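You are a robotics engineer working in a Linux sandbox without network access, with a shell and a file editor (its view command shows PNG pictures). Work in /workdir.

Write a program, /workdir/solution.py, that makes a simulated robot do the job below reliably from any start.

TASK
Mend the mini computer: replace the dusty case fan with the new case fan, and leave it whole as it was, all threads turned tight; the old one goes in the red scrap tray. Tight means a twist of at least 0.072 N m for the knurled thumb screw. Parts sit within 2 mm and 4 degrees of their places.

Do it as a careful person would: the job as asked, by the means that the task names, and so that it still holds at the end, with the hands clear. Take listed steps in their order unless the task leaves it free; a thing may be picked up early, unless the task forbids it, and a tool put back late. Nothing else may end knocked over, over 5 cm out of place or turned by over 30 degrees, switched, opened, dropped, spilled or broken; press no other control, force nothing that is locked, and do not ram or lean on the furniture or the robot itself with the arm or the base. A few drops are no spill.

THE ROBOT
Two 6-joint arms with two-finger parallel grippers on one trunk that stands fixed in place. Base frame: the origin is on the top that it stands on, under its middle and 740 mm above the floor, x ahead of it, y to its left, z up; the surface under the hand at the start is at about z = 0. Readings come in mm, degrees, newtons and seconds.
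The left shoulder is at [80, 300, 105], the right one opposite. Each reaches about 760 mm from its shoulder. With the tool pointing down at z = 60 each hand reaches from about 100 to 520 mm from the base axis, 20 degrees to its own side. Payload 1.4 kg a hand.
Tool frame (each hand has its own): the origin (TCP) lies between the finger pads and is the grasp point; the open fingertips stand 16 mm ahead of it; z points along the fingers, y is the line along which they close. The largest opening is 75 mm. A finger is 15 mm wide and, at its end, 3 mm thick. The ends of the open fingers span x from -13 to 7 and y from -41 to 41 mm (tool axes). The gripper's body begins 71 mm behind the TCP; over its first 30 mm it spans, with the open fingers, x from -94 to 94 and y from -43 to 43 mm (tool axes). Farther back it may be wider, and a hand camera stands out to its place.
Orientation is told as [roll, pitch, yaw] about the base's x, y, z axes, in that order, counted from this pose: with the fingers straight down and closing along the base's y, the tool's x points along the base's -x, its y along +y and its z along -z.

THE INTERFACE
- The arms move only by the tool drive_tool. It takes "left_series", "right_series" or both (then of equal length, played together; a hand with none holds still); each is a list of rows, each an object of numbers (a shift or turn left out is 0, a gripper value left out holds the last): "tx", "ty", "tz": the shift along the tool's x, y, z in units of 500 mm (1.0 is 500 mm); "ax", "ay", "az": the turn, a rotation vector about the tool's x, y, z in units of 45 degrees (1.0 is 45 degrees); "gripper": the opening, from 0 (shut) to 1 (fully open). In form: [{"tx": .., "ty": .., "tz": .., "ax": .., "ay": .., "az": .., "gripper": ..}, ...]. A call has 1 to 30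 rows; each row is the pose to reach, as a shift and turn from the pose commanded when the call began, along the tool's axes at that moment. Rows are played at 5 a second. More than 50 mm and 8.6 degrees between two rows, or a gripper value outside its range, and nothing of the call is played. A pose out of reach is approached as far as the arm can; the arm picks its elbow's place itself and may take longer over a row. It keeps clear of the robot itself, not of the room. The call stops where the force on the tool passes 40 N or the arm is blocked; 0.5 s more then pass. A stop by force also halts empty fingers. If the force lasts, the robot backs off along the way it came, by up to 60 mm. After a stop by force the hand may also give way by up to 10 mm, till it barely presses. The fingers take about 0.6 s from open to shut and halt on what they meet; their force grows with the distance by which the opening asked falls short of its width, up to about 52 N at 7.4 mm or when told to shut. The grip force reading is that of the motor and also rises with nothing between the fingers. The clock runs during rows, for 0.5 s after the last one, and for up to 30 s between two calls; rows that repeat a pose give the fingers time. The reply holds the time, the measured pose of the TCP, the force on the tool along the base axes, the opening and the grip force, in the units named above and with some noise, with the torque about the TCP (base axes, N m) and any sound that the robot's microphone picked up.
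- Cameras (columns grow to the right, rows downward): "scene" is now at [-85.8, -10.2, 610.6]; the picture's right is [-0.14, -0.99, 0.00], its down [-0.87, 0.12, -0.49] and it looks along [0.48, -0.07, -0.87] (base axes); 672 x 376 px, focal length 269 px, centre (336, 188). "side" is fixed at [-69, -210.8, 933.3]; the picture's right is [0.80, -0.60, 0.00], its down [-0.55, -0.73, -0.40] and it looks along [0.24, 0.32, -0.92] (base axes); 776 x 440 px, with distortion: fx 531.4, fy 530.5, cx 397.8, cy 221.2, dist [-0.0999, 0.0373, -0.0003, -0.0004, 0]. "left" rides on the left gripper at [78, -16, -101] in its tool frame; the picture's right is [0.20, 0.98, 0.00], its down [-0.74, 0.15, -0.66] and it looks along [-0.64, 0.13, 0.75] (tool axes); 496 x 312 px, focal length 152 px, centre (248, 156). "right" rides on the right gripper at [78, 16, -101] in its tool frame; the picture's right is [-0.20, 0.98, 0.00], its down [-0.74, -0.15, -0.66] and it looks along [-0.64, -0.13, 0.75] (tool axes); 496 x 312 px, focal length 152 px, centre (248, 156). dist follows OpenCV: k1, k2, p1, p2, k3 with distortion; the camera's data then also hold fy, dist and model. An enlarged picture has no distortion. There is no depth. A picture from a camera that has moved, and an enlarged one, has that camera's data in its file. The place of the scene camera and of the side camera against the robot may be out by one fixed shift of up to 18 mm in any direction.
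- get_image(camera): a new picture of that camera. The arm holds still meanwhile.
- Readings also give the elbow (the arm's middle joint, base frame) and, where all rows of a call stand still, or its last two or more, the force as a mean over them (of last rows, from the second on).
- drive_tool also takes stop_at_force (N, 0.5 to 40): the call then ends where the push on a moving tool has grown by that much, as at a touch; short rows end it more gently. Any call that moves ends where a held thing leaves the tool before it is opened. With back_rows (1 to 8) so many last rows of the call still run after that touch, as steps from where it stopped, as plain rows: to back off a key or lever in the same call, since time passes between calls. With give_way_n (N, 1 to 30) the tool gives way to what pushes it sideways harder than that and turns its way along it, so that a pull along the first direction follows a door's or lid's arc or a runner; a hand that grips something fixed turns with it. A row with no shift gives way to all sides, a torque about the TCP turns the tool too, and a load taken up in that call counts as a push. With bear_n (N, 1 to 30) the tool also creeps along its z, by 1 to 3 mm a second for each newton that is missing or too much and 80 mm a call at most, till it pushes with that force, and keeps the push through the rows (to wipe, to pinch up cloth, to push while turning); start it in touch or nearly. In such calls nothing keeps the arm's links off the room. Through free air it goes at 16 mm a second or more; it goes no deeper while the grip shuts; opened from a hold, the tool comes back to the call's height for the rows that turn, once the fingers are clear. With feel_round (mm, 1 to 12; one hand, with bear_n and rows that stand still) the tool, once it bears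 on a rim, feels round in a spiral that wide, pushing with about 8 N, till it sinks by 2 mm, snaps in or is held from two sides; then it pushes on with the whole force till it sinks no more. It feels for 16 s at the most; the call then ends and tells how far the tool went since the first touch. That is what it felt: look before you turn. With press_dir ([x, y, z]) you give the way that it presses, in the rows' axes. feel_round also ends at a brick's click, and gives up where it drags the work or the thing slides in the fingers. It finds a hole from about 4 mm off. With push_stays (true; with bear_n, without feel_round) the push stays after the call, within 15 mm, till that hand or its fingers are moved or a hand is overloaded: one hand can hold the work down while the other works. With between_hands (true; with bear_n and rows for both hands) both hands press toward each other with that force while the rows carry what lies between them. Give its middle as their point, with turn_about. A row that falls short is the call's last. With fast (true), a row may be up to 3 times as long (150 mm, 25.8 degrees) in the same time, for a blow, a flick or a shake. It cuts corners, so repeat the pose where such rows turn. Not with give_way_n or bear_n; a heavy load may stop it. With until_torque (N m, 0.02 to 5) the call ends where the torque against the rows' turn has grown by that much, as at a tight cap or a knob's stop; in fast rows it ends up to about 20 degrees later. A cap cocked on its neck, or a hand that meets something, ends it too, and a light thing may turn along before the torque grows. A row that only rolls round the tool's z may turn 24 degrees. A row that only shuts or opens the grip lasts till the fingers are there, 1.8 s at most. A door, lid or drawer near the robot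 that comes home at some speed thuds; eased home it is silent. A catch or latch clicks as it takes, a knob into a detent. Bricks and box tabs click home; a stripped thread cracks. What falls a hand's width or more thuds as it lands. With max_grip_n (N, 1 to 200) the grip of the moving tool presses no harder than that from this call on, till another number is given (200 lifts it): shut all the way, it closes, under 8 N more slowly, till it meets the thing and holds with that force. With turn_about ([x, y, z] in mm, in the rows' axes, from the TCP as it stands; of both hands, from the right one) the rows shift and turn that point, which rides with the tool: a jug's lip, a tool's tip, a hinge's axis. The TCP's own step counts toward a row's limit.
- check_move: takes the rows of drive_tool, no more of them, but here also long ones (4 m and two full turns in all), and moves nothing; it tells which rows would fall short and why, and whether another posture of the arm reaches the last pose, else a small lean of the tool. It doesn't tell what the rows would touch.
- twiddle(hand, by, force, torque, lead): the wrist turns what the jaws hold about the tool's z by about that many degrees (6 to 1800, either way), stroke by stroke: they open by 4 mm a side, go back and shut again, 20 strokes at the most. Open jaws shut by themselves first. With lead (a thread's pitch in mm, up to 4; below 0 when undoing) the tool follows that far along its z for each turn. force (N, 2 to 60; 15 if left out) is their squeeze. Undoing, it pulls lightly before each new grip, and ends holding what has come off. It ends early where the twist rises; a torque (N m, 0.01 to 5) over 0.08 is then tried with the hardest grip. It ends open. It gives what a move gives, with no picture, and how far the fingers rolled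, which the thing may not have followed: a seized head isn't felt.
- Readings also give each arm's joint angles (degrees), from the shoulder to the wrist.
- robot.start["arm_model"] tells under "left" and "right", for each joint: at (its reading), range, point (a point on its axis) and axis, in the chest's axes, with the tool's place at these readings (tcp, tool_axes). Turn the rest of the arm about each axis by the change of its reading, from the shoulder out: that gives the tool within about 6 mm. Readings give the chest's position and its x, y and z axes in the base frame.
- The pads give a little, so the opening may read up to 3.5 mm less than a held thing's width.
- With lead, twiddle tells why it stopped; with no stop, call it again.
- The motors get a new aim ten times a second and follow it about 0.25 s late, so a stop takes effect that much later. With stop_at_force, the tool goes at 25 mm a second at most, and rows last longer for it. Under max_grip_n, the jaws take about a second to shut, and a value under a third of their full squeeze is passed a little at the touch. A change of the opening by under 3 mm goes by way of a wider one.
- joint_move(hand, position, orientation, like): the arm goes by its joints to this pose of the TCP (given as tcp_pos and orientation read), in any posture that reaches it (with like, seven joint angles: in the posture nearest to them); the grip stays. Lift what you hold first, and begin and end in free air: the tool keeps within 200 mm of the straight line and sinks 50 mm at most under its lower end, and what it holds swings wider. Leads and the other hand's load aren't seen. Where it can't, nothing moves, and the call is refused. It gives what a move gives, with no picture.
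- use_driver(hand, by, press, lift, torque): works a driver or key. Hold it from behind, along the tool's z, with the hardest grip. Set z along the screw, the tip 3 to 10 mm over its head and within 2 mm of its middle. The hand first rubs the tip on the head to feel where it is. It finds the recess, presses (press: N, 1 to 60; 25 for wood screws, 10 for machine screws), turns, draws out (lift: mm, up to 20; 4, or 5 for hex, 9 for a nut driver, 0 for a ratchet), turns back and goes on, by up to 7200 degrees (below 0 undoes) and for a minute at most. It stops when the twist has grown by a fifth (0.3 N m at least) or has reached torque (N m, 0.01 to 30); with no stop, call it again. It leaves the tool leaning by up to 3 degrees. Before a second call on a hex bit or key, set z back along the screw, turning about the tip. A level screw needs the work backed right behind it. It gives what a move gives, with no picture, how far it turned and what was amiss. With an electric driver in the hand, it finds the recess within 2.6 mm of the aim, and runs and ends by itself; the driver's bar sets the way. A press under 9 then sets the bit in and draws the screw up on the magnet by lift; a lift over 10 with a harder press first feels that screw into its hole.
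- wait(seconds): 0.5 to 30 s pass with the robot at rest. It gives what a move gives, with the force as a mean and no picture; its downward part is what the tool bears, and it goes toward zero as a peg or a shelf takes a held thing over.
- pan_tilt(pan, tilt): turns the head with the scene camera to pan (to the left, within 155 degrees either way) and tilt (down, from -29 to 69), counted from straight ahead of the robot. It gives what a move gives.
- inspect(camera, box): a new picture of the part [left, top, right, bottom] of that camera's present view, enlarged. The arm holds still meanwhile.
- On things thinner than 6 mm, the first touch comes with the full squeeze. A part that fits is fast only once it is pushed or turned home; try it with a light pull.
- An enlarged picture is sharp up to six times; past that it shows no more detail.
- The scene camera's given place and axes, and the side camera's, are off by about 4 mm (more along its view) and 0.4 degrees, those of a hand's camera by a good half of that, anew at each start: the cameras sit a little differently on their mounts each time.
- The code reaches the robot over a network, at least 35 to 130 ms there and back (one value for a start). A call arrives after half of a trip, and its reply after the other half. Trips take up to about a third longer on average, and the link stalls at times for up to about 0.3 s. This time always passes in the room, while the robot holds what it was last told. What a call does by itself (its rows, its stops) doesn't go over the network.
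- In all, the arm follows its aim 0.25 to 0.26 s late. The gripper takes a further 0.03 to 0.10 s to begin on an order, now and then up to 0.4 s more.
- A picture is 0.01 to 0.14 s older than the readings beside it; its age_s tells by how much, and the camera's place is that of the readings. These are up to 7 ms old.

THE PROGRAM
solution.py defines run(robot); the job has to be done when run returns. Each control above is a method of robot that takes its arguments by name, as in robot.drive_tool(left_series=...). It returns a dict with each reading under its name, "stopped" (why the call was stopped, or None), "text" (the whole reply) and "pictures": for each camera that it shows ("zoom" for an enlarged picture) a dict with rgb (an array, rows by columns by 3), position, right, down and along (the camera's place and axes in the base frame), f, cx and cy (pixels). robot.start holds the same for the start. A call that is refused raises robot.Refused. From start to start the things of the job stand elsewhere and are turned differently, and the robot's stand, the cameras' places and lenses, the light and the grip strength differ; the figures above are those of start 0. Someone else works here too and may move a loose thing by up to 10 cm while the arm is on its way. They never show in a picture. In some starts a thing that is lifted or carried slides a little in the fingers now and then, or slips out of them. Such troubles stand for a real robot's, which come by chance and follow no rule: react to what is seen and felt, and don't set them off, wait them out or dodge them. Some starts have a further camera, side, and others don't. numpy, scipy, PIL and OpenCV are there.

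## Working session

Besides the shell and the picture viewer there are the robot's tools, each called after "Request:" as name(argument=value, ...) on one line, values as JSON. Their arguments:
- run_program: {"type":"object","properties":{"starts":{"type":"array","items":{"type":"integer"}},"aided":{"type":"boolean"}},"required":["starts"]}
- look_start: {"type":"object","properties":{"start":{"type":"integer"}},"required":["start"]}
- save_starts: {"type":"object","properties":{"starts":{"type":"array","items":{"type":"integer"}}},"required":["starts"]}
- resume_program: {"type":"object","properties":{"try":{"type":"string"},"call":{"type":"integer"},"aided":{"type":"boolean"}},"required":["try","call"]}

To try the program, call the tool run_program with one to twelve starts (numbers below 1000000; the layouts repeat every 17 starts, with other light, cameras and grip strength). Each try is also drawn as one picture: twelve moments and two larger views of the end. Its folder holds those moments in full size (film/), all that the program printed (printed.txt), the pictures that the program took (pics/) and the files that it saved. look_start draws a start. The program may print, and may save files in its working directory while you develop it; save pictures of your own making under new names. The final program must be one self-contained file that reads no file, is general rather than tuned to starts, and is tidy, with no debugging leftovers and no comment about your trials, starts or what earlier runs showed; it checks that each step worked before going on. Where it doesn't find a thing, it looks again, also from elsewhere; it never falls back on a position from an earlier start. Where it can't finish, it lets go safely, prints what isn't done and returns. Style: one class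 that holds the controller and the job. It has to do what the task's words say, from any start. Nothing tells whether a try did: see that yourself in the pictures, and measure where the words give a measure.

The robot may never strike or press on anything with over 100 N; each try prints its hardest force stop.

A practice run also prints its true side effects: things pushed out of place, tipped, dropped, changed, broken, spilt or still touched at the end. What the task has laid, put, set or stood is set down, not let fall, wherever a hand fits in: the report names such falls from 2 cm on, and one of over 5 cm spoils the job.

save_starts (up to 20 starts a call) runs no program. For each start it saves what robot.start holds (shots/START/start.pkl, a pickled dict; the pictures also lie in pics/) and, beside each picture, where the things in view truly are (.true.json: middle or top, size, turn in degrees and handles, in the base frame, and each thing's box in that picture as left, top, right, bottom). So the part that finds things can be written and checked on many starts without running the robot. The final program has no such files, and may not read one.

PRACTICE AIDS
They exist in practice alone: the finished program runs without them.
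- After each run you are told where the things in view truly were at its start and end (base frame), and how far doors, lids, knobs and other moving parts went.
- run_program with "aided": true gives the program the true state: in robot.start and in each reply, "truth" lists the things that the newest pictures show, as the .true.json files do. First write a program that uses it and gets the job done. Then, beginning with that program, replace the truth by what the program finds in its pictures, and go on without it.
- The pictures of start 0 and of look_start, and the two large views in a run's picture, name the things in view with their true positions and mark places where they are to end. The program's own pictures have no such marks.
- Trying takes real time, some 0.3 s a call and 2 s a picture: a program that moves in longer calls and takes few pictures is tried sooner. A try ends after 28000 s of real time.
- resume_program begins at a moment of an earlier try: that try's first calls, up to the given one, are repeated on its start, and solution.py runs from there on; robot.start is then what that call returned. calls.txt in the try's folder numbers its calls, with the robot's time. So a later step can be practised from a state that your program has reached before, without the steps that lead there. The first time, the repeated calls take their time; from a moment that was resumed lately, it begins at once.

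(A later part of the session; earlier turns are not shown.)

```bash
cd /workdir && cat src/b_models.py src/c_vis.py; cat dev/log.py; cat L; cat build.py
```

```text
# ---------------------------------------------------------------- the things
# Each thing has its origin in the middle of its underside. The case's x points away from its ports.

BRIGHT, DARK = (1, 1, 1), (-1, -1, -1)
SCREW_AT = (-59.0, -59.0)      # the thumb screw's axis in the case and in the lid
THREAD, PITCH = 4.1, 0.7       # how far it rises till it is free, and how far in one turn
LOOSE = 0.9                    # how much higher it sits in the lid when it only hangs there
FLOOR = 4.0                    # the height of the tray's floor
TIGHT = 0.1                    # N m: the 0.072 that is asked, and a margin for the reading's noise


def thing(name, size, symmetry, looks, details=(), seat=None, entry=0, width=0, grip_z=0, grip_yaws=()):
    """`looks` are its edges against different grounds, `details` sharpen a fit that is nearly right.

    `seat` is its place in the case, and pins or a lip guide it over the last `entry` mm down to there.
    """
    leans = [moved(np.eye(4), np.array([0, 0, 0, 0, lean, 0]), np.array([0, 0, 13])) for lean in (0, -20, 20, -35, 35)]
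    grips = [hand_pose((0, 0, grip_z), yaw) @ lean for lean in leans for yaw in grip_yaws]
    return SimpleNamespace(name=name, size=np.array(size, float), symmetry=symmetry, details=list(details),
                           looks=[np.vstack(look) for look in looks], seat=seat and frame(seat), entry=entry,
                           width=width, grips=grips, pose=None)


def make_case():
    edges = [circle(*SCREW_AT, 58, 5.1, BRIGHT, 24)]
    for radius, tint in ((6.2, (1, 0, 1)), (3.85, (-1, 0, -1))):
        corners = circle(0, 0, 58, radius, tint, 12)
        corners[:, :2] += 68.8 * np.sign(corners[:, :2])
        edges += [corners, outline(*(68.8 + radius) * np.array([-1, 1, -1, 1]), 58, tint, trim=radius, step=3)]
    return thing("computer", (150, 150, 58), 360, [edges], [circle(*SCREW_AT, 58, 1.66, DARK, 12)], seat=(0, 0, 0))


def make_lid():
    black = (-0.3, -1, -0.3)
    far = outline(-75, 75, -75, 75, 8, black, -1, step=3)
    looks = [[far, outline(-75, 75, -75, 75, z, tint, 1, step=3)] for z, tint in ((6, black), (8, (1, -1, 1)))]
    vents = [circle(5.27 * (i - 3.5), 5.27 * (j - 3.5), 20.4, 1.6, DARK, 4) for i in range(8) for j in range(8)]
    return thing("lid", (150, 150, 8), 360, looks, vents,
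                 seat=(0, 0, 52), entry=8, width=48, grip_z=28, grip_yaws=(0, 90))


def make_screw():
    looks = [[circle(0, 0, 23.8, 8.2, BRIGHT, 48)], [circle(0, 0, 25, 7.4, BRIGHT, 48)]]
    return thing("thumb screw", (16.5, 16.5, 25), 0, looks,
                 seat=(*SCREW_AT, 50), entry=8, width=16, grip_z=32, grip_yaws=range(0, 360, 30))


def make_bridge():
    foot = outline(-11.5, 11.5, -40.7, 40.7, 3.6, (1, 1, -2), 1, step=3)
    plate = slab(-19.1, 19.1, -64.1, 64.1, 0.4, 3.4, (-1, -1, 2), step=3)
    past_fins = plate[(plate[:, 2] < 1) | (abs(plate[:, 1]) > 42)]    # seen from low down, the fins hide the far edge
    looks = [[foot, outline(-11.7, 11.7, -40, 40, 13, tint, -1, step=3), edges]
             for tint, edges in (((1, 1, -2), plate), (DARK, past_fins))]
    holes = [circle(0, y, 3.4, 2.3, (0.3, 0, -1), 10) for y in (-56, 56)]
    return thing("drive bridge", (38, 128, 13.5), 180, looks, holes,
                 seat=(-12, 0, 42.5), entry=8, width=24, grip_z=22.5, grip_yaws=(90, 270))


def make_duct():
    arrow = [(11.6, -4.8), (31.5, -4.8), (31.5, -12.6), (48.1, 0), (31.5, 12.6), (31.5, 4.8), (11.6, 4.8)]
    edges = [outline(-57.2, 57.2, -27, 27, 10, (1, 0, 0), step=3), circle(-30.2, 0, 10, 17.7, (-1, 0, 0), 40)]
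    edges += [edge((*a, 10), (*b, 10), (0, 0.5, 1), step=3) for a, b in zip(arrow, arrow[1:] + arrow[:1])]
    holes = [circle(-30.2 + d, -d, 10, 2.0, (-1, 0, 0), 10) for d in (-20, 20)]
    return thing("air duct", (115, 54, 10), 360, [edges], holes,
                 seat=(8.2, 12, 30), entry=8, width=54, grip_z=19.5, grip_yaws=(0, 180))


def make_fan(name, looks):
    holes = [circle(x, y, 10, 1.8, DARK, 8) for x in (-20, 20) for y in (-20, 20)]
    return thing(name, (50, 50, 10), 90, looks, holes,
                 seat=(-22, 12, 20), entry=18, width=50, grip_z=19.5, grip_yaws=(0, 90, 180, 270))


def make_old_fan():
    wheel = [circle(0, 0, 10, 23, DARK, 40), circle(0, 0, 9.2, 10.45, BRIGHT, 24)]
    return make_fan("dusty fan", [wheel + [outline(-25, 25, -25, 25, 10, (0, 1, 0.3))],
                                  wheel + [slab(-25, 25, -25, 25, 0, 10, (-1, -0.3, -0.7))]])


def make_new_fan():
    hub = [circle(0, 0, 9.9, 8, (-1, -0.3, 0.3), 32), circle(0, 0, 9.2, 10.45, BRIGHT, 24)]
    return make_fan("new fan", [hub + [slab(-25, 25, -25, 25, 0, 10, DARK)],
                                hub + [outline(-25, 25, -25, 25, 10, (1, -0.5, 1))]])


def make_tray():
    edges = [outline(-49, 49, -59, 59, z, (1, -0.6, 0), side, trim=9, step=3) for z, side in ((29.4, -1), (1, 1))]
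    return thing("scrap tray", (100, 120, 30), 180, [edges])


def finger_edges(opening):
    """The outline of the open fingers as the hand's camera sees it, in the tool frame."""
    inner = [(-29.3, 0, -15.8), (-17.9, 0, 0.64), (-5.46, 0, 14.2), (5.5, 0, 14.2)]
    tip = [(5.56, 1.2, 14.2), (5.56, 2.2, 14.2)]
    outer = [(5.23, 3.3, 11.7), (5.16, 7.71, -12.32), (5.34, 16.43, -33.8)]
    edges = []
    for side in (1, -1):
        for line, step in ((inner, 1.5), (tip, 0.25), (outer, 1.5)):
            line = ((np.array(line) + (0, opening / 2, 0)) * (1, side, 1))[::-side]
            edges += [edge(a, b, DARK, step=step) for a, b in zip(line, line[1:])]
    return np.vstack(edges)


def finger_hulls(opening, stretch=1.4):
    """Convex bodies that cover the gripper and its fingers, in the tool frame; unstretched, as its camera sees them."""
    sections = [(15, -6, 3.5), (-12, -27, 8), (-70, -67, 33)]
    hulls = [corners_of(-94, 30, -70, 70, -100, -71)]
    for side in (1, -1):
        rings = [[(x, side * (opening / 2 + y), z) for x in (back * stretch, 6) for y in (0, thick)]
                 for z, back, thick in sections]
        hulls += [np.array(a + b) for a, b in zip(rings, rings[1:])]
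    return hulls


def hull_of(item, pose, margin=0.0):
    x, y = item.size[:2] / 2 + margin
    return apply(pose, corners_of(-x, x, -y, y, 0, item.size[2]))


def walls_between(box, eye, point):
    """Those walls of an open box that stand between an eye and a point."""
    for yaw in (0, 90, 180, 270):
        side, (x, y, z) = box.pose @ frame(yaw=yaw), abs(rotation((0, 0, yaw)) @ box.size) * (0.5, 0.5, 1)
        if np.prod(apply(inv(side), [eye, point])[:, 0] - (x - 1)) < 0:
            yield apply(side, corners_of(x - 2.5, x, 3 - y, y - 3, 0, z))


def footprint(item, margin=6):
    x, y = item.size[:2] / 2 + margin
    return np.array([(a, b, 0) for a in np.linspace(-x, x, 13) for b in np.linspace(-y, y, 13)])


def alike(item, pose):
    """The poses that cannot be told from this one."""
    return [pose @ frame(yaw=yaw) for yaw in range(0, 360, item.symmetry or 30)]


def nearest(poses, other):
    return min(poses, key=lambda pose: norm(gap(pose, other)))


# ---------------------------------------------------------------- pictures

def make_view(picture, pose=None):
    """A picture with its camera; `hidden` marks what stands in the way, and steps under `faint` are grain."""
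    if pose is None:
        pose = frame(picture["position"], axes=squared(np.c_[picture["right"], picture["down"], picture["along"]]))
    rgb = np.asarray(picture["rgb"])
    smooth = cv2.GaussianBlur(16 * np.sqrt(rgb.astype(np.float32) + 8), (0, 0), 0.9)
    grain = np.median(abs((smooth[:, 2:] - smooth[:, :-2]).sum(axis=2)))
    return SimpleNamespace(rgb=rgb, smooth=smooth, faint=np.clip(grain / 5, 0.2, 0.5), pose=pose, f=picture["f"],
                           centre=np.array([picture["cx"], picture["cy"]]) - 0.5,
                           hidden=np.zeros(rgb.shape[:2], np.uint8))


def project(view, points):
    local = (np.asarray(points, float) - view.pose[:3, 3]) @ view.pose[:3, :3]
    return view.centre + view.f * local[..., :2] / np.maximum(local[..., 2:], 1.0)


def behind(view, hulls, margin=2):
    """The same view with these convex bodies (lists of corners) marked as standing in the way."""
    hidden = view.hidden.copy()
    for hull in hulls:
        polygon = cv2.convexHull(np.clip(project(view, hull), -9000, 9000).round().astype(np.int32))
        cv2.fillConvexPoly(hidden, polygon, 1)
        cv2.polylines(hidden, [polygon], True, 1, 2 * margin)
    return SimpleNamespace(**{**vars(view), "hidden": hidden})


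def in_sight(view, pixels):
    rows, columns = view.hidden.shape
    u, v = np.rint(pixels[..., 0]).astype(int), np.rint(pixels[..., 1]).astype(int)
    inside = (u > 2) & (u < columns - 3) & (v > 2) & (v < rows - 3)
    return inside & (view.hidden[np.clip(v, 0, rows - 1), np.clip(u, 0, columns - 1)] == 0)


def facing(view, pose, edges):
    eye = apply(inv(pose), view.pose[:3, 3])
    return edges[((eye - edges[:, :3]) * edges[:, 9:12]).sum(axis=1) >= 0]


def in_picture(view, pose, edges):
    """Pixels of the edge points, and the unit steps across the edges toward their faces."""
    pixels = project(view, apply(pose, edges[:, :3]))
    along = project(view, apply(pose, edges[:, :3] + 0.1 * edges[:, 3:6])) - pixels
    along /= norm(along, axis=1, keepdims=True) + 1e-9
    return pixels, np.c_[along[:, 1], -along[:, 0]]


def match_edges(view, pose, edges, reach):
    """For each edge point in sight, the best step of the right colour within `reach` pixels across it."""
    edges = facing(view, pose, edges)
    pixels, across = in_picture(view, pose, edges)
    seen = in_sight(view, pixels)
    edges, pixels, across = edges[seen], pixels[seen], across[seen]
    if not len(edges):
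        return edges[:, :3], pixels, across, np.zeros(0)
    offsets = np.arange(-reach - 4, reach + 5.0)
    profile = 0
    for aside in (-1.5, 0, 1.5):
        at = (pixels + aside * across[:, ::-1] * (1, -1))[:, None] + across[:, None] * offsets[:, None]
        colours = cv2.remap(view.smooth, at.astype(np.float32), None, cv2.INTER_LINEAR,
                            borderMode=cv2.BORDER_REPLICATE)
        profile = profile + np.einsum("ijk,ik->ij", colours, edges[:, 6:9]) / 3
    slope = (profile[:, 2:] - profile[:, :-2]) / 2
    before, here, after = slope[:, 2:-4], slope[:, 3:-3], slope[:, 4:-2]
    sharp = here - np.maximum(np.maximum(slope[:, :-6], slope[:, 6:]), 0)    # the slope of a shadow does not count
    offsets = offsets[4:-4]
    merit = np.sqrt(np.clip(sharp, 0, 20)) * (here > before) * (here >= after) * np.exp(-0.7 * (offsets / reach) ** 2)
    best = np.arange(len(edges)), merit.argmax(axis=1)
    bend = np.minimum(before[best] - 2 * here[best] + after[best], -1e-6)
    found = offsets[best[1]] + np.clip(0.5 * (before[best] - after[best]) / bend, -0.5, 0.5)
    strength = np.clip((sharp[best] / view.faint - 1) / 4, 0, 1) * (merit[best] > 0)
    return edges[:, :3], pixels + across * found[:, None], across, strength


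def refine(view, guess, edges, spread, reaches, pose):
    """Fit a model's pose to the picture. `spread` tells how far the guess may be off, per axis."""
    stiffness = 1 / np.square(np.asarray(spread, float))
    for reach in reaches:
        places, pixels, across, strength = match_edges(view, pose, edges, reach)
        for _ in range(3):
            points = apply(pose, places)
            local = (points - view.pose[:3, 3]) @ view.pose[:3, :3]
            depth = np.maximum(local[:, 2:], 1.0)
            pull = view.f / depth * np.c_[across, -(across * local[:, :2] / depth).sum(axis=1)] @ view.pose[:3, :3].T
            slopes = np.c_[pull, np.radians(np.cross(points - pose[:3, 3], pull))]
            misses = ((project(view, points) - pixels) * across).sum(axis=1)
            weights = strength / (1 + (misses / (0.45 * reach)) ** 2) ** 2
            normal = slopes.T @ (slopes * weights[:, None]) + np.diag(stiffness)
            pose = moved(pose, -np.linalg.solve(normal, slopes.T @ (weights * misses) + stiffness * gap(guess, pose)))
    hits = float((strength * np.exp(-0.5 * misses ** 2)).sum())
    least = (0.25 if spread[0] < 20 else 0.6) * len(facing(view, pose, edges))    # a wide search has to see more
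    return SimpleNamespace(pose=pose, edges=edges, hits=hits, doubt=inv(normal), share=hits / max(len(misses), least))


def sweep(view, guess, edges, radius, turns, cell, count):
    """The most promising poses among shifts and turns of the guess within its own plane."""
    edges = edges[::max(1, len(edges) // 110)]
    shifts = int(radius / cell) + 1
    margin = int(norm(edges[:, :2], axis=1).max() / cell) + 3
    x, y = cell * (np.indices((2 * (shifts + margin) + 1,) * 2) - shifts - margin)
    scale = view.f / norm(guess[:3, 3] - view.pose[:3, 3])
    blurred = cv2.GaussianBlur(view.smooth, (0, 0), max(0.3, 0.35 * cell * scale))
    blurred -= cv2.GaussianBlur(view.smooth, (0, 0), max(2.5, 2 * cell * scale))
    kinds, kind_of = np.unique(edges[:, [2, 6, 7, 8]], axis=0, return_inverse=True)
    plans = []
    for z, *tint in kinds:
        pixels = project(view, apply(guess, np.dstack([x, y, np.full(x.shape, z)])))
        plan = cv2.remap(blurred, pixels.astype(np.float32), None, cv2.INTER_LINEAR) @ np.float32(tint)
        plans.append(np.where(in_sight(view, pixels), plan, np.float32("nan")))
    windows = np.lib.stride_tricks.sliding_window_view(plans, (2 * shifts + 1,) * 2, axis=(1, 2))
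    scores = np.zeros((len(turns), *windows.shape[3:]))
    for score, turn in zip(scores, turns):
        rows = facing(view, guess @ frame(yaw=turn), np.c_[edges, kind_of])
        inward = cell * np.cross((0, 0, 1), rows[:, 3:6])
        at = np.rint(apply(frame(yaw=turn), rows[:, :3] + [inward, -inward]) / cell).astype(int) + margin
        inner, outer = windows[rows[:, 12].astype(int), at[..., 0], at[..., 1]]
        score += cv2.patchNaNs(inner - outer).clip(-4, 12).sum(axis=0)
    poses = []
    for _ in range(count):
        k, i, j = np.unravel_index(scores.argmax(), scores.shape)
        poses.append(guess @ frame((cell * (i - shifts), cell * (j - shifts), 0), turns[k]))
        scores[max(0, k - 2):k + 3, max(0, i - 2):i + 3, max(0, j - 2):j + 3] = -np.inf
    return poses


def find(view, item, guess, radius, turn, height, tilt):
    """The best fit of a thing about a guess that may be off by this much sideways, in yaw, in height and in tilt."""
    cell = float(np.clip(radius / 8, 1.5, 3.0))
    turn = min(turn, item.symmetry / 2)
    turns = np.linspace(-turn, turn, 2 * int(np.radians(turn) * item.size.max() / (4 * cell)) + 3)
    spread = (radius, radius, height, tilt, tilt, turn + 0.1)
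    wide = int(np.clip((cell + height / 2) * view.f / norm(guess[:3, 3] - view.pose[:3, 3]) + 2, 4, 16))
    fits = []
    for edges in item.looks:
        starts = [guess]
        for z in (0, -1.5 * height, 1.5 * height):
            starts += sweep(view, raised(guess, z), edges, radius, turns, cell, 2 if radius < 10 else 4)
        roughs = sorted((refine(view, guess, edges, spread, reaches, start) for start in starts
                         for reaches in ((wide, (wide + 3) // 2, 3, 2), (4, 3, 2))), key=lambda fit: -fit.hits)
        poses = [fit.pose for fit in roughs]
        poses = [pose for k, pose in enumerate(poses) if all(norm(gap(pose, better)) > 1 for better in poses[:k])]
        for pose in poses[:3] + [refine(view, guess, edges, spread, (2,), guess).pose]:
            fits.append(refine(view, guess, np.vstack([edges] + item.details), spread, (3, 2, 2), pose))
    return max(fits, key=lambda fit: fit.hits)




# ================= development wrapper (not part of the final program)
import pickle, time, os, base64, zlib, traceback
np.set_printoptions(precision=2, suppress=True, linewidth=220)
LOG = open('log.txt', 'w')
D = SimpleNamespace(calls=0, pics=0, clock=0, truth=None, depth=0, views=[], others={}, step=0, lost=0)
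def log(*a): print(f'{D.calls:4d} {D.clock:6.0f}', ' ' * D.depth, *a, file=LOG, flush=True)
def ps(T): return f'({T[0,3]:.1f},{T[1,3]:.1f},{T[2,3]:.1f} y{yaw_of(T):.1f} t{tilt_of(T):.1f})'
def short(a):
    if isinstance(a, np.ndarray) and a.shape == (4, 4): return ps(a)
    if isinstance(a, SimpleNamespace): return getattr(a, 'name', None) or getattr(a, 'side', None) or getattr(a, 'camera', None) or short(list(vars(a).values()))
    if isinstance(a, (list, tuple)): return '[' + ','.join(short(x) for x in a) + ']' if len(a) < 6 else f'[{len(a)}]'
    if isinstance(a, float): return f'{a:.2f}'
    return str(a)
KEYS = ('case fan', 'computer', 'thumb', 'duct', 'bridge', 'tray')
def truth():
    if D.truth: log('TRUTH', '; '.join(f"{t['name'].replace('case fan', '').split()[-1][:5]}{[int(c) for c in t['centre']]}y{t['yaw']:.0f}" + (f"t{t['tilt']}" if t['tilt'] else '') for t in D.truth if 'centre' in t and any(k in t['name'] for k in KEYS)))
class Spy:
    def __init__(s, r): s.r = r; s.start = r.start; s.Refused = r.Refused
    def __getattr__(s, n):
        def f(**k):
            r = getattr(s.r, n)(**k)
            if n != 'check_move' or COUNT_CHECKS: D.calls += 1
            D.clock = r.get('clock', D.clock); D.truth = r.pop('truth', D.truth)
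            for t in D.truth or []:
                if 'centre' in t and not any(k in t['name'] for k in KEYS + ('silver', 'nickel')):
                    key = t['name'], t['name'] == 'leaflet' and round(t['centre'][1] / 700)
                    was = D.others.setdefault(key, t['centre'])
                    if norm(np.subtract(was, t['centre'])) > 1.5: log('MOVED', t['name'], was, t['centre']); D.others[key] = t['centre']
            if n == 'check_move' and 'short' in r['text']: log('check', r['text'][:170])
            if n == 'drive_tool':
                h = 'left' if 'left_series' in k else 'right'
                ex = [l for l in r['text'].split('\n') if not l.startswith(('left_', 'right_', 'left joints allow', 'right joints allow', 'chest', 'head', 'clock'))]
                log('.', h[0], len(k[h + '_series']), {a: b for a, b in k.items() if 'series' not in a} or '', r[h + '_tcp_pos'], 'F', r[h + '_force'], 'Tz', r[h + '_wrist_torque'][2], 'o', r[h + '_opening'], ('!! ' + ' '.join(ex)) if ex else '')
            return r
        return f
COUNT_CHECKS = True
_find = find
def find(view, item, guess, *a):
    t = time.process_time(); fit = _find(view, item, guess, *a)
    log('fit', view.n, view.camera, item.name, f'r{a[0]:.0f} share {fit.share:.2f} hits {fit.hits:.0f}/{len(fit.edges)}', ps(fit.pose), 'd', gap(guess, fit.pose).round(1), f'{time.process_time()-t:.1f}s')
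    D.views.append((view.n, view.pose.copy(), view.f, view.centre, np.packbits(view.hidden), item.name, guess, a, fit.pose.copy(), fit.edges.astype(np.float32)))
    return fit
class Dev(FanSwap):
    def view(s, *a):
        v = FanSwap.view(s, *a); v.n = D.calls; cv2.imwrite(f'v{v.n:04d}.png', v.rgb[..., ::-1]); return v
    def learn(s, view, fit):
        FanSwap.learn(s, view, fit); log('learn', s.state[SLOTS[view.camera]], s.state[18:])
def traced(n):
    g = getattr(FanSwap, n)
    def f(s, *a, **k):
        if n in ENTER: log(n.upper(), *map(short, a), k or '')
        D.depth += 1
        try: r = g(s, *a, **k)
        except Exception as e:
            if not getattr(e, 'told', 0): log('RAISED', n, repr(e)); e.told = 1; truth()
            if n == 'search':
                D.lost += 1
                if D.lost >= 2: raise KeyboardInterrupt
            raise
        finally: D.depth -= 1
        if r is not None and n != 'feel': log(n, '->', short(r))
        if n in ('glide', 'feel'): log(n, 'HELD' if r else 'miss', gap(a[1], s.tool(a[0])).round(1))
        if n in ('grip_screw', 'twist', 'insert', 'screw_rise', 'set_aside', 'scrap', 'build_in', 'pick', 'steer_screw', 'close_lid'): truth()
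        if n == 'wake': log('mount', a[0].mount[:3, 3])
        return r
    setattr(Dev, n, f)
ENTER = 'wake calibrate search pick let_go set_down lower insert close_lid nudge set_aside scrap build_in grip_screw turn_screw undo_screw tighten_screw survey'.split()
for n in ENTER + 'plan misfit screw_rise glide feel steer_screw twist'.split():
    if hasattr(FanSwap, n): traced(n)
def dump(job):
    d = {k: v for k, v in vars(job).items() if k not in ('robot', 'lenses', 'now', 'steps', 'persist', 'tried', 'tops') and not hasattr(v, 'looks')}
    d['poses'] = {k: v.pose for k, v in vars(job).items() if hasattr(v, 'looks') and k not in ('top', 'robot')}; d['topname'] = job.top.name
    d['lens'] = {k: (v.pose, v.f, v.centre, v.hidden.shape) for k, v in job.lenses.items()}; d['calls'] = D.calls
    return zlib.compress(pickle.dumps(d))
def run(robot):
    if RESUME: robot.start = {**robot.start, 'pictures': {k: dict(rgb=np.zeros((9, 9, 3), np.uint8), position=(0, 0, 0), right=(1, 0, 0), down=(0, 1, 0), along=(0, 0, 1), f=1, cx=1, cy=1) for k in ('left', 'right', 'scene')}}
    job = Dev(Spy(robot)); first = 0
    if RESUME:
        first = RESUME[0]; d = pickle.loads(zlib.decompress(base64.b64decode(RESUME[1])))
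        for k, p in d.pop('poses').items(): getattr(job, k).pose = p
        job.top = job.lid if d.pop('topname') == 'lid' else job.case; D.calls = d.pop('calls')
        job.lenses = {k: SimpleNamespace(pose=p, f=f, centre=c, hidden=np.zeros(s, np.uint8)) for k, (p, f, c, s) in d.pop('lens').items()}
        vars(job).update(d)
    steps = job.steps(); persist = job.persist; count = [first]
    job.steps = lambda: steps[first:LAST]
    def marked(*a):
        D.step = count[0]; D.lost = 0; log('STEP', count[0], steps[count[0]][0]); open(f'state{count[0]}.bin', 'wb').write(dump(job)); count[0] += 1; return persist(*a)
    job.persist = marked
    try: job.run()
    except KeyboardInterrupt: print('dev: gave up')
    except Exception: log(traceback.format_exc()); raise
    finally: log('END'); truth(); open('views.bin', 'wb').write(zlib.compress(pickle.dumps(D.views)))
#!/bin/bash
# L run-glob [from to] : condensed log; V=1 keeps moves
d=/workdir/runs/$1; [ -d $d ] || d=$(ls -d /workdir/runs/$1* | tail -1)
awk -v a=${2:-0} -v b=${3:-99999} '($1+0>=a && $1+0<=b) || $1 !~ /^[0-9]+$/' $d/log.txt | if [ -z "$V" ]; then awk '$3!="." || /!!/'; else cat; fi | sed -E 's/ +/ /g; s/\[ /[/g; s/ \]/]/g; s/, /,/g' | cut -c1-${W:-210}
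import sys,glob,base64,pickle,zlib
from types import SimpleNamespace
# build.py final | dev [last] | resume run step [last]
src=''.join(open(f).read() for f in sorted(glob.glob('/workdir/src/[a-z]_*.py'))); a=sys.argv[1:]
if a[0]!='final':
    res=None; last=None
    if a[0]=='dev' and len(a)>1: last=int(a[1])
    if a[0]=='resume':
        b=open(f'/workdir/runs/{a[1]}/state{a[2]}.bin','rb').read(); res=(int(a[2]),base64.b64encode(b).decode()); print('call',pickle.loads(zlib.decompress(b))['calls'])
        if len(a)>3: last=int(a[3])
    src+=open('/workdir/dev/log.py').read()+f'RESUME={res!r}\nLAST={last!r}\n'
open('/workdir/solution.py','w').write(src); compile(src,'s','exec')
```

```bash
cd /workdir && ls runs | tail -14; ./L 041_112/ | grep -nE "STEP|RAISED|TRUTH|MOVED|PICK|plan|LOWER|LET_GO|CLOSE|SEARCH" | cut -c1-260 | head -120
```

```text
038_start54
040_start39
041_start100
041_start101
041_start107
041_start111
041_start112
041_start116
041_start117
041_start118
041_start119
041_start54
041_start56
041_start59ls: cannot access '/workdir/runs/041_112/*': No such file or directory
awk: fatal: cannot open file `/log.txt' for reading: No such file or directory
```

```bash
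cd /workdir && W=260 ./L 041_start112/ | grep -E "STEP|RAISED|MOVED|PICK|plan|LOWER|LET_GO|CLOSE|SEARCH" | cut -c1-200 | head -100
```

```text
 0 0 STEP 0 find the things
 16 42 SEARCH lid 
 20 42 SEARCH scrap tray 
 23 42 SEARCH new fan 
 56 149 STEP 1 undo the thumb screw
 165 452 STEP 2 take off the lid
 183 452 plan -> [right,(0.0,0.0,28.0 y-0.0 t0.0),(296.0,-344.0,0.0 y-0.0 t0.0)]
 183 452 PICK right lid (0.0,0.0,28.0 y-0.0 t0.0) 
 192 476 RAISED pick RuntimeError('the fingers did not get the lid')
 329 798 plan -> [right,(0.0,0.0,28.0 y90.0 t0.0),(312.0,-344.0,0.0 y-0.0 t0.0)]
 329 798 PICK right lid (0.0,0.0,28.0 y90.0 t0.0) 
 344 834 RAISED set_aside RuntimeError('the right arm did not arrive: stopped in row 18 (right hand): the held thing left the tool; the commanded pose is now the measured one')
 349 844 SEARCH lid 
 374 844 plan -> [right,(0.0,0.0,28.0 y90.0 t0.0),(296.0,-360.0,0.0 y-0.0 t0.0)]
 374 844 PICK right lid (0.0,0.0,28.0 y90.0 t0.0) 
 398 895 LOWER right (296.0,-360.0,0.0 y-0.0 t0.0) 
 404 903 LET_GO right 
 408 908 STEP 3 take out the drive bridge
 432 924 plan -> [left,(0.0,0.0,22.5 y-90.0 t0.0),(136.0,104.0,0.0 y-0.0 t0.0)]
 432 924 PICK left drive bridge (0.0,0.0,22.5 y-90.0 t0.0) 
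 450 958 RAISED set_aside RuntimeError('the left arm did not arrive: stopped in row 10 (left hand): the held thing left the tool; the commanded pose is now the measured one')
 476 973 plan -> [right,(0.0,0.0,22.5 y90.0 t0.0),(136.0,-88.0,0.0 y-0.0 t0.0)]
 476 973 PICK right drive bridge (0.0,0.0,22.5 y90.0 t0.0) 
 496 1012 LOWER right (136.0,-88.0,0.0 y-0.0 t0.0) 
 501 1019 LET_GO right 
 505 1024 STEP 4 take out the air duct
 530 1039 plan -> [left,(0.0,0.0,19.5 y-0.0 t0.0),(312.0,248.0,0.0 y-90.0 t0.0)]
 530 1039 PICK left air duct (0.0,0.0,19.5 y-0.0 t0.0) 
 546 1071 RAISED set_aside RuntimeError('the left arm did not arrive: stopped in row 12 (left hand): the held thing left the tool; the commanded pose is now the measured one')
 556 1086 SEARCH air duct 
 576 1086 plan -> [left,(0.0,0.0,19.5 y-0.0 t0.0),(312.0,248.0,0.0 y-90.0 t0.0)]
 576 1086 PICK left air duct (0.0,0.0,19.5 y-0.0 t0.0) 
 583 1111 RAISED pick RuntimeError('the air duct is not where it was')
 592 1126 SEARCH air duct 
 615 1126 plan -> [left,(4.4,0.0,18.7 y-0.0 t20.0),(120.0,104.0,0.0 y-90.0 t0.0)]
 615 1126 PICK left air duct (4.4,0.0,18.7 y-0.0 t20.0) 
 624 1156 RAISED pick RuntimeError('the fingers did not get the air duct')
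 651 1171 plan -> [left,(-4.4,0.0,18.7 y-0.0 t20.0),(120.0,72.0,0.0 y-90.0 t0.0)]
 651 1171 PICK left air duct (-4.4,0.0,18.7 y-0.0 t20.0) 
 666 1197 RAISED pick RuntimeError('the fingers did not get the air duct')
 693 1211 plan -> [left,(0.0,0.0,19.5 y-0.0 t0.0),(120.0,104.0,0.0 y-90.0 t0.0)]
 693 1211 PICK left air duct (0.0,0.0,19.5 y-0.0 t0.0) 
 706 1236 RAISED pick RuntimeError('the fingers did not get the air duct')
 733 1250 plan -> [left,(4.4,0.0,18.7 y-0.0 t20.0),(120.0,104.0,0.0 y-90.0 t0.0)]
 733 1250 PICK left air duct (4.4,0.0,18.7 y-0.0 t20.0) 
 753 1289 LOWER left (120.0,104.0,0.0 y-90.0 t0.0) 
 759 1298 LET_GO left 
 763 1303 STEP 5 put the dusty fan in the scrap tray
 807 1318 plan -> [right,(0.0,0.0,19.5 y-0.0 t0.0),(240.0,-166.7,4.0 y0.4 t0.0)]
 807 1318 PICK right dusty fan (0.0,0.0,19.5 y-0.0 t0.0) 
 841 1368 LOWER right (241.4,-169.7,3.8 y0.7 t0.9) 
 847 1377 LET_GO right 
 851 1382 STEP 6 fit the new fan
 886 1396 plan -> [left,(0.0,0.0,19.5 y-0.0 t0.0),(243.5,40.5,20.2 y1.0 t0.2)]
 886 1396 PICK left new fan (0.0,0.0,19.5 y-0.0 t0.0) 
 921 1442 LET_GO left 
 927 1449 STEP 7 fit the air duct
 950 1465 plan -> [left,(0.0,0.0,19.5 y-0.0 t0.0),(273.6,41.2,30.1 y1.0 t0.2)]
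 950 1465 PICK left air duct (0.0,0.0,19.5 y-0.0 t0.0) 
 968 1497 RAISED build_in RuntimeError('the left arm did not arrive: stopped in row 11 (left hand): the held thing left the tool; the commanded pose is now the measured one')
 992 1512 plan -> [left,(0.0,0.0,19.5 y-0.0 t0.0),(273.6,41.2,30.1 y1.0 t0.2)]
 992 1512 PICK left air duct (0.0,0.0,19.5 y-0.0 t0.0) 
1007 1538 RAISED pick RuntimeError('the fingers did not get the air duct')
1031 1553 plan -> [left,(-4.4,0.0,18.7 y-0.0 t20.0),(287.0,33.7,30.0 y2.3 t0.2)]
1032 1553 plan -> [left,(-4.4,0.0,18.7 y-0.0 t20.0),(264.0,168.0,0.0 y-0.0 t0.0)]
1032 1553 PICK left air duct (-4.4,0.0,18.7 y-0.0 t20.0) 
1052 1591 LOWER left (264.0,168.0,0.0 y-0.0 t0.0) 
1058 1600 LET_GO left 
1086 1615 plan -> [left,(0.0,0.0,19.5 y-0.0 t0.0),(287.0,33.7,30.0 y2.3 t0.2)]
1086 1615 PICK left air duct (0.0,0.0,19.5 y-0.0 t0.0) 
1127 1664 LET_GO left 
1132 1669 STEP 8 fit the drive bridge
1156 1682 plan -> [right,(0.0,0.0,22.5 y90.0 t0.0),(266.9,21.2,42.6 y2.4 t0.2)]
1156 1682 PICK right drive bridge (0.0,0.0,22.5 y90.0 t0.0) 
1192 1729 LET_GO right 
1197 1735 STEP 9 fit the lid
1214 1748 plan -> [right,(0.0,0.0,28.0 y-0.0 t0.0),(279.0,21.7,52.1 y2.4 t0.2)]
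1217 1764 PICK right lid (0.0,0.0,28.0 y-0.0 t0.0) 
1234 1794 CLOSE_LID right 
1304 1852 RAISED close_lid RuntimeError('the lid does not go on')
1307 1854 plan -> [right,(-1.5,-0.1,25.5 y0.2 t0.5),(296.0,-344.0,0.0 y-0.0 t0.0)]
1308 1861 LOWER right (296.0,-344.0,0.0 y-0.0 t0.0) 
1316 1872 LET_GO right 
1336 1885 plan -> [right,(0.0,0.0,28.0 y90.0 t0.0),(278.9,21.5,52.0 y2.4 t0.2)]
1339 1900 PICK right lid (0.0,0.0,28.0 y90.0 t0.0) 
1358 1932 CLOSE_LID right 
1424 1987 RAISED close_lid RuntimeError('the lid does not go on')
1430 1990 plan -> [right,(0.1,0.6,27.3 y90.3 t0.0),(328.0,-344.0,0.0 y-0.0 t0.0)]
1431 1997 LOWER right (328.0,-344.0,0.0 y-0.0 t0.0) 
1441 2011 LET_GO right 
1460 2028 plan -> [right,(0.0,0.0,28.0 y-0.0 t0.0),(278.9,21.6,52.0 y2.3 t0.2)]
1463 2044 PICK right lid (0.0,0.0,28.0 y-0.0 t0.0) 
1478 2072 CLOSE_LID right 
1544 2128 RAISED close_lid RuntimeError('the lid does not go on')
1547 2131 plan -> [right,(-0.5,-0.1,27.6 y0.0 t0.2),(296.0,-344.0,0.0 y-0.0 t0.0)]
1548 2137 LOWER right (296.0,-344.0,0.0 y-0.0 t0.0) 
1556 2148 LET_GO right 
1576 2161 plan -> [right,(0.0,0.0,28.0 y90.0 t0.0),(278.9,21.6,52.0 y2.4 t0.2)]
1579 2177 PICK right lid (0.0,0.0,28.0 y90.0 t0.0) 
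1592 2203 CLOSE_LID right 
```

```bash
cd /workdir && V=1 W=300 ./L 041_start112/ 183 196; echo; V=1 W=300 ./L 041_start112/ 328 410
```

```text
 183 452 plan -> [right,(0.0,0.0,28.0 y-0.0 t0.0),(296.0,-344.0,0.0 y-0.0 t0.0)]
 183 452 PICK right lid (0.0,0.0,28.0 y-0.0 t0.0) 
 184 457 . r 2 [44.2,-620.4,187.8] F [0.4,1.0,-1.4] Tz 0.0 o 59.5 
 185 464 . r 30 [284.7,-298.0,188.0] F [2.9,-1.6,1.8] Tz 0.04 o 59.5 
 186 470 . r 30 [265.8,23.2,106.0] F [-2.6,-4.0,-0.3] Tz -0.06 o 59.5 
 187 471 . r 1 [265.8,23.3,106.0] F [-3.2,-3.7,-0.4] Tz -0.06 o 59.5 
 188 471 fit 188 right lid r12 share 0.98 hits 406/648 (266.5,32.3,51.7 y0.5 t0.1) d [0.6 0. -0.5 -0.1 -0. -0.] 0.5s
 188 471 learn [1.65 0.36 0.27 -1.18 2.75 3.09] [265.74 32.3 0.45]
 189 473 . r 5 [266.0,27.2,100.3] F [-2.9,-3.1,-0.6] Tz 0.06 o 59.5 
 189 473 glide miss [-0.1 0.4 1.1 0.1 0.1 -0.3]
 190 473 fit 190 right lid r6 share 0.97 hits 404/648 (264.6,33.4,52.6 y0.4 t0.1) d [-1.4 1. 0.8 0.1 0.1 -0.] 0.4s
 190 473 learn [1.55 0.47 0.16 -1.17 2.77 2.93] [266.12 32.53 0.51]
 191 475 . r 4 {'stop_at_force': 22} [266.9,28.9,99.3] F [0.5,-0.5,2.7] Tz 0.07 o 59.5 
 192 476 . r 4 {'stop_at_force': 22} [265.3,29.4,93.9] F [3.3,3.4,1.9] Tz 0.01 o 59.5 
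 192 476 feel HELD [0.5 1.7 7.9 0.2 -0.1 -0.1]
 192 476 RAISED pick RuntimeError('the fingers did not get the lid')
 192 476 TRUTH new[224,220,5]y-164; lid[265,30,63]y-90; screw[207,-30,67]y95; compu[265,30,29]y-90; tray[240,-170,15]y-90
 193 477 . r 2 [265.4,29.5,93.9] F [0.2,-1.4,-1.7] Tz 0.02 o 65.3 
 194 479 . r 6 [264.0,30.4,114.8] F [-5.5,-7.8,-2.9] Tz 0.03 o 65.3 
 194 479 glide miss [-1.1 1.5 3. 0.2 -0.1 0.3]
 194 479 UNDO_SCREW 
 194 479 SURVEY 
 195 486 . r 30 [281.8,-323.0,188.8] F [-3.3,2.4,-4.0] Tz -0.08 o 65.3 
 196 492 . r 30 [40.7,-619.8,187.2] F [1.2,7.0,-4.5] Tz -0.06 o 65.3 

 329 798 plan -> [right,(0.0,0.0,28.0 y90.0 t0.0),(312.0,-344.0,0.0 y-0.0 t0.0)]
 329 798 PICK right lid (0.0,0.0,28.0 y90.0 t0.0) 
 330 804 . r 2 [46.6,-621.9,188.5] F [0.3,0.7,-1.0] Tz 0.0 o 59.5 
 331 811 . r 30 [283.2,-304.7,186.4] F [1.8,1.1,1.5] Tz -0.04 o 59.5 
 332 818 . r 30 [267.9,25.8,106.7] F [0.4,1.6,2.6] Tz 0.03 o 59.5 
 333 818 . r 1 [267.9,25.8,106.7] F [0.5,1.7,2.6] Tz 0.02 o 59.5 
 334 818 fit 334 right lid r12 share 0.93 hits 390/648 (266.0,32.6,52.2 y0.3 t0.2) d [-0.8 0.4 0.6 0.1 0.1 -0.3] 0.5s
 334 818 learn [1.39 0.56 0.15 -1.21 2.82 2.66] [266.64 32.25 0.53]
 335 820 . r 5 [264.9,28.1,97.3] F [1.5,1.6,2.7] Tz 0.08 o 59.5 
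 335 820 glide miss [-1.4 -0.3 -0.4 -0.2 0.2 0.2]
 336 820 fit 336 right lid r6 share 0.93 hits 386/648 (265.2,33.5,52.5 y0.7 t0.1) d [-1.2 1. 0.4 0. -0.1 0.3] 0.4s
 336 820 learn [1.27 0.6 0.13 -1.2 2.83 2.55] [266.84 32.28 0.59]
 337 822 . r 4 {'stop_at_force': 22} [264.2,28.6,91.8] F [3.2,5.6,1.7] Tz 0.0 o 59.5 
 338 824 . r 4 {'stop_at_force': 22} [265.7,29.0,86.1] F [4.0,4.7,1.4] Tz 0.05 o 59.5 
 339 825 . r 2 {'stop_at_force': 22} [265.7,29.5,84.7] F [2.1,4.0,2.7] Tz 0.01 o 59.5 
 339 825 feel miss [-0.1 0.4 -0.1 0.1 0.1 0.]
 340 826 . r 2 {'max_grip_n': 25} [266.6,29.6,84.7] F [5.0,7.4,4.8] Tz -0.04 o 47.6 
 341 828 . r 4 {'stop_at_force': 22} [265.9,29.0,87.4] F [0.2,0.5,-3.7] Tz -0.01 o 47.6 
 342 829 . r 4 {'stop_at_force': 22} [267.9,28.9,93.2] F [1.0,2.1,0.7] Tz -0.01 o 47.6 
 342 829 feel miss [-0. 0.7 -2.6 0.2 -0.2 0.1]
 343 829 fit 343 right lid r6 share 0.99 hits 405/648 (267.2,33.2,60.9 y0.7 t0.4) d [1.1 -0.6 -0.3 -0. -0.1 -0.1] 0.4s
 343 829 TRUTH new[224,220,5]y-164; lid[266,30,71]y-90; screw[207,-29,71]y-85; compu[265,30,29]y-90; tray[240,-170,15]y-90
 344 834 . r 29 [303.8,-212.3,107.1] F [-2.7,-1.9,-0.8] Tz 0.08 o 39.8 !! heard: thud stopped in row 18 (right hand): the held thing left the tool; the commanded pose is now the measured one
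 344 834 RAISED set_aside RuntimeError('the right arm did not arrive: stopped in row 18 (right hand): the held thing left the tool; the commanded pose is now the measured one')
 344 834 TRUTH new[224,220,5]y-164; lid[301,-203,33]y-90t16; screw[427,-321,8]y180t90; tray[239,-170,15]y-90; compu[265,30,29]y-90
 345 834 . r 2 {'max_grip_n': 25} [303.4,-211.3,107.5] F [-2.8,-1.9,-0.9] Tz 0.06 o 19.7 
 345 834 SET_ASIDE lid 
 345 834 SURVEY 
 346 841 . r 30 [109.3,-558.9,189.0] F [-0.8,5.0,-3.2] Tz 0.03 o 0.0 !! heard: thud,thud
 347 844 . r 12 [39.7,-616.7,188.6] F [0.3,6.9,-3.5] Tz 0.01 o 0.0 
 348 844 fit 348 scene lid r9 share 0.09 hits 42/648 (295.8,-201.4,74.1 y0.7 t0.9) d [-11.6 11.3 -3. -0.9 0.2 0.3] 0.5s
 349 844 fit 349 scene lid r24 share 0.30 hits 137/648 (284.1,-178.0,81.2 y5.9 t12.7) d [-23.4 34.8 4.1 12.6 1.8 5.6] 0.5s
 349 844 SEARCH lid 
 351 844 fit 351 scene lid r110 share 0.55 hits 247/648 (305.5,-202.2,18.8 y0.6 t15.5) d [-2. 10.6 18.8 3.1 15.2 1.] 1.0s
 351 844 fit 351 scene lid r110 share 0.29 hits 132/648 (280.1,-118.5,21.5 y-179.0 t7.9) d [-27.4 94.2 -4.5 11.8 -3.4 -178.4] 1.1s
 351 844 fit 351 scene lid r110 share 0.30 hits 136/648 (257.6,-114.8,58.2 y-89.3 t1.8) d [-49.8 97.9 6.2 -1.2 -1.7 -89.3] 1.2s
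 351 844 fit 351 scene lid r110 share 0.29 hits 129/648 (273.8,-223.8,32.7 y-158.6 t28.9) d [-33.7 -11.1 -2.3 0.8 76.6 -141.6] 1.2s
 351 844 fit 351 scene lid r110 share 0.24 hits 108/648 (435.9,-277.8,39.9 y79.8 t38.9) d [128.5 -65.1 4.9 -17. 14.3 67.] 1.3s
 351 844 fit 351 scene lid r110 share 0.55 hits 247/648 (303.6,-201.2,21.5 y91.4 t15.8) d [-3.8 11.6 -13.5 36.2 -12.4 84.2] 1.1s
 351 844 fit 351 scene lid r110 share 0.33 hits 151/648 (269.6,-103.5,39.7 y4.3 t14.6) d [-37.9 109.3 4.7 8.4 16.9 5.6] 1.2s
 352 844 fit 352 scene lid r20 share 0.91 hits 414/648 (303.2,-200.9,22.0 y0.6 t15.5) d [-2.2 1.3 3.1 0.3 -0. 0.1] 0.5s
 352 844 fit 352 scene computer r20 share 0.17 hits 72/420 (302.5,-191.1,-15.4 y2.0 t13.8) d [-3. 11. -34.2 1.4 -2.1 1.3] 0.4s
 353 844 fit 353 scene computer r9 share 0.97 hits 408/420 (266.1,31.8,0.3 y0.6 t0.4) d [0. -1.2 -0. -0.2 0.3 -0.1] 0.3s
 353 844 learn [-7.94 -12.57 -5.09 0.01 -0.34 0.37] [266.27 31.86 0.63]
 354 844 fit 354 scene scrap tray r9 share 0.63 hits 74/236 (240.2,-166.7,5.1 y0.6 t0.6) d [0.1 -0. -0.4 -0.3 0.5 0.6] 0.2s
 355 844 fit 355 scene scrap tray r24 share 0.62 hits 74/236 (240.1,-166.8,5.2 y0.5 t0.7) d [-0. -0.1 -0.2 -0.4 0.6 0.5] 0.3s
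 357 844 check left hand would fall short: row 6,7,8,9 (row 6: joint 6 at its end (1 is at the shoulder); short by 14.0 mm and 1.0 degrees; no clear posture reaches the last pose fro
 358 844 check left hand would fall short: row 7,8,9 (row 7: joint 6 at its end (1 is at the shoulder); short by 235.0 mm and 7.0 degrees; no clear posture reaches the last pose from 
 374 844 plan -> [right,(0.0,0.0,28.0 y90.0 t0.0),(296.0,-360.0,0.0 y-0.0 t0.0)]
 374 844 PICK right lid (0.0,0.0,28.0 y90.0 t0.0) 
 375 859 . r 2 [39.4,-617.9,189.2] F [0.4,2.3,-0.8] Tz 0.04 o 58.8 
 376 866 . r 30 [283.5,-278.1,185.7] F [1.7,0.2,1.0] Tz -0.03 o 58.8 
 377 869 . r 12 [302.7,-208.6,105.9] F [-2.0,0.0,0.7] Tz -0.03 o 58.8 
 378 869 fit 378 right lid r12 share 0.86 hits 366/648 (300.4,-204.2,21.2 y0.7 t15.9) d [-2.8 -3.3 -0.8 -0.8 0.6 0.1] 0.5s
 379 872 . r 8 [311.5,-199.4,63.8] F [-3.0,-1.1,-0.4] Tz -0.01 o 58.8 
 379 872 glide miss [2.9 5.1 -0.8 0.2 -0.5 0.6]
 380 872 fit 380 right lid r6 share 0.89 hits 363/648 (300.2,-202.4,21.6 y0.9 t16.0) d [-0.3 1.8 0.4 0.1 0. 0.2] 0.4s
 381 874 . r 5 [311.5,-201.4,65.6] F [1.1,1.4,-1.6] Tz 0.0 o 58.8 
 381 874 glide miss [2.7 2.7 -0.2 0.1 -0.4 0.3]
 382 874 fit 382 right lid r6 share 0.89 hits 366/648 (300.2,-202.5,21.4 y0.8 t15.9) d [0. -0. -0.2 -0. -0. -0.] 0.4s
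 383 876 . r 5 [311.0,-201.7,67.1] F [3.1,2.7,-0.2] Tz 0.06 o 58.8 
 383 876 glide miss [2.4 2.4 1.6 0.2 -0.5 0.3]
 384 876 fit 384 right lid r6 share 0.89 hits 368/648 (300.4,-202.4,21.3 y0.8 t15.9) d [0.2 0.1 -0.1 0. -0.1 -0.1] 0.4s
 385 878 . r 5 [310.9,-203.8,66.7] F [4.6,3.3,0.2] Tz -0.01 o 58.8 
 385 878 glide miss [2.2 0.4 1.5 0.1 -0.3 -0.]
 386 878 fit 386 right lid r6 share 0.89 hits 369/648 (300.4,-202.7,21.5 y0.8 t15.9) d [-0. -0.3 0.2 -0. 0.1 -0.] 0.4s
 387 880 . r 5 [310.1,-203.4,66.0] F [3.1,1.1,0.3] Tz -0.03 o 58.8 
 387 880 glide miss [1.2 0.3 0.7 0. -0.2 0.]
 388 880 fit 388 right lid r6 share 0.88 hits 364/648 (300.1,-202.8,21.4 y0.8 t16.0) d [-0.3 -0.1 -0.1 -0. 0. 0.] 0.4s
 389 882 . r 4 {'stop_at_force': 22} [307.5,-201.9,60.6] F [5.6,1.6,0.4] Tz 0.05 o 58.8 
 390 883 . r 4 {'stop_at_force': 22} [306.0,-201.7,53.6] F [-1.4,-1.1,2.5] Tz 0.06 o 58.8 
 391 884 . r 3 {'stop_at_force': 22} [305.4,-202.5,50.5] F [4.5,2.2,0.3] Tz -0.03 o 58.8 
 391 884 feel miss [0.5 0.3 -0.9 -0. -0.1 -0.1]
 392 886 . r 2 {'max_grip_n': 25} [305.1,-202.5,50.1] F [0.6,0.1,-0.2] Tz 0.01 o 47.6 
 393 887 . r 4 {'stop_at_force': 22} [305.6,-201.4,52.8] F [1.2,0.5,-3.7] Tz 0.01 o 47.6 
 394 889 . r 4 {'stop_at_force': 22} [304.8,-201.5,58.9] F [0.5,0.3,-4.4] Tz -0.02 o 47.6 
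 394 889 feel miss [0. 1. -3.2 0.4 -0.5 0.1]
 395 889 fit 395 right lid r6 share 0.89 hits 360/648 (300.8,-201.1,29.7 y0.9 t15.4) d [0.5 0.5 0. -0.1 -0.1 0.] 0.4s
 395 889 TRUTH new[224,220,5]y-164; lid[302,-202,42]y-90t15; screw[231,-254,-732]y99t90; tray[239,-170,15]y-90; compu[265,30,29]y-90
 396 893 . r 17 [292.6,-357.5,66.6] F [2.1,0.5,0.2] Tz -0.01 o 47.6 
 396 893 SET_DOWN right (296.0,-360.0,0.0 y-0.0 t0.0) 
 397 895 . r 5 [292.9,-357.4,55.2] F [-0.5,0.4,0.9] Tz -0.04 o 47.6 
 397 895 glide miss [-0.8 0. -1.8 0.1 0.2 0.]
 398 895 fit 398 right lid r6 share 0.95 hits 385/648 (295.1,-359.9,28.1 y0.1 t0.2) d [0. 0.1 -0.1 0. 0. 0.1] 0.4s
 398 895 LOWER right (296.0,-360.0,0.0 y-0.0 t0.0) 
 399 896 . r 4 {'stop_at_force': 22} [292.7,-357.3,49.9] F [0.1,-0.2,1.2] Tz -0.01 o 47.6 
 400 898 . r 4 {'stop_at_force': 22} [293.0,-356.1,42.3] F [-0.3,-0.4,0.9] Tz 0.03 o 47.6 
 401 899 . r 4 {'stop_at_force': 22} [292.9,-357.5,37.4] F [-0.5,0.4,1.2] Tz 0.0 o 47.6 
 402 901 . r 4 {'stop_at_force': 22} [293.5,-359.1,31.6] F [0.1,0.9,1.0] Tz -0.06 o 47.6 
 403 902 . r 4 {'stop_at_force': 22} [293.4,-357.7,26.8] F [-1.3,0.5,2.3] Tz 0.03 o 47.6 
 404 903 . r 4 {'stop_at_force': 22} [292.5,-357.9,23.7] F [1.0,1.5,17.4] Tz 0.04 o 47.9 
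 404 903 feel HELD [-1.6 -1.2 8.8 -0.8 0.4 -0.2]
 404 903 LET_GO right 
 405 905 . r 5 [292.6,-358.4,26.1] F [-0.9,0.3,-3.8] Tz 0.08 o 47.6 
 406 906 . r 2 [292.9,-358.4,26.3] F [-0.9,0.4,-1.8] Tz 0.07 o 56.8 
 407 908 . r 9 [292.7,-357.6,76.8] F [0.3,-0.5,-2.1] Tz 0.02 o 56.8 
 407 908 glide miss [0.4 0.6 0.2 -0.1 -0.1 -0.4]
 408 908 fit 408 right lid r6 share 0.98 hits 415/648 (295.3,-362.8,-1.6 y-0.2 t1.5) d [0.8 -0.9 -0.2 -0.4 0.4 -0.] 0.4s
 408 908 TRUTH new[224,220,5]y-164; lid[291,-360,11]y-90; screw[231,-254,-732]y99t90; tray[239,-170,15]y-90
 408 908 STEP 3 take out the drive bridge
 409 910 . r 2 [292.8,-357.9,77.1] F [2.6,0.5,-1.3] Tz 0.0 o 62.6 
 410 912 . r 7 [291.6,-357.5,108.3] F [1.1,-0.8,-2.6] Tz 0.05 o 62.6 
 410 912 glide miss [-0.8 0. 1.2 -0. -0. -0.]
 410 912 SET_ASIDE drive bridge 
 410 912 SURVEY 
```

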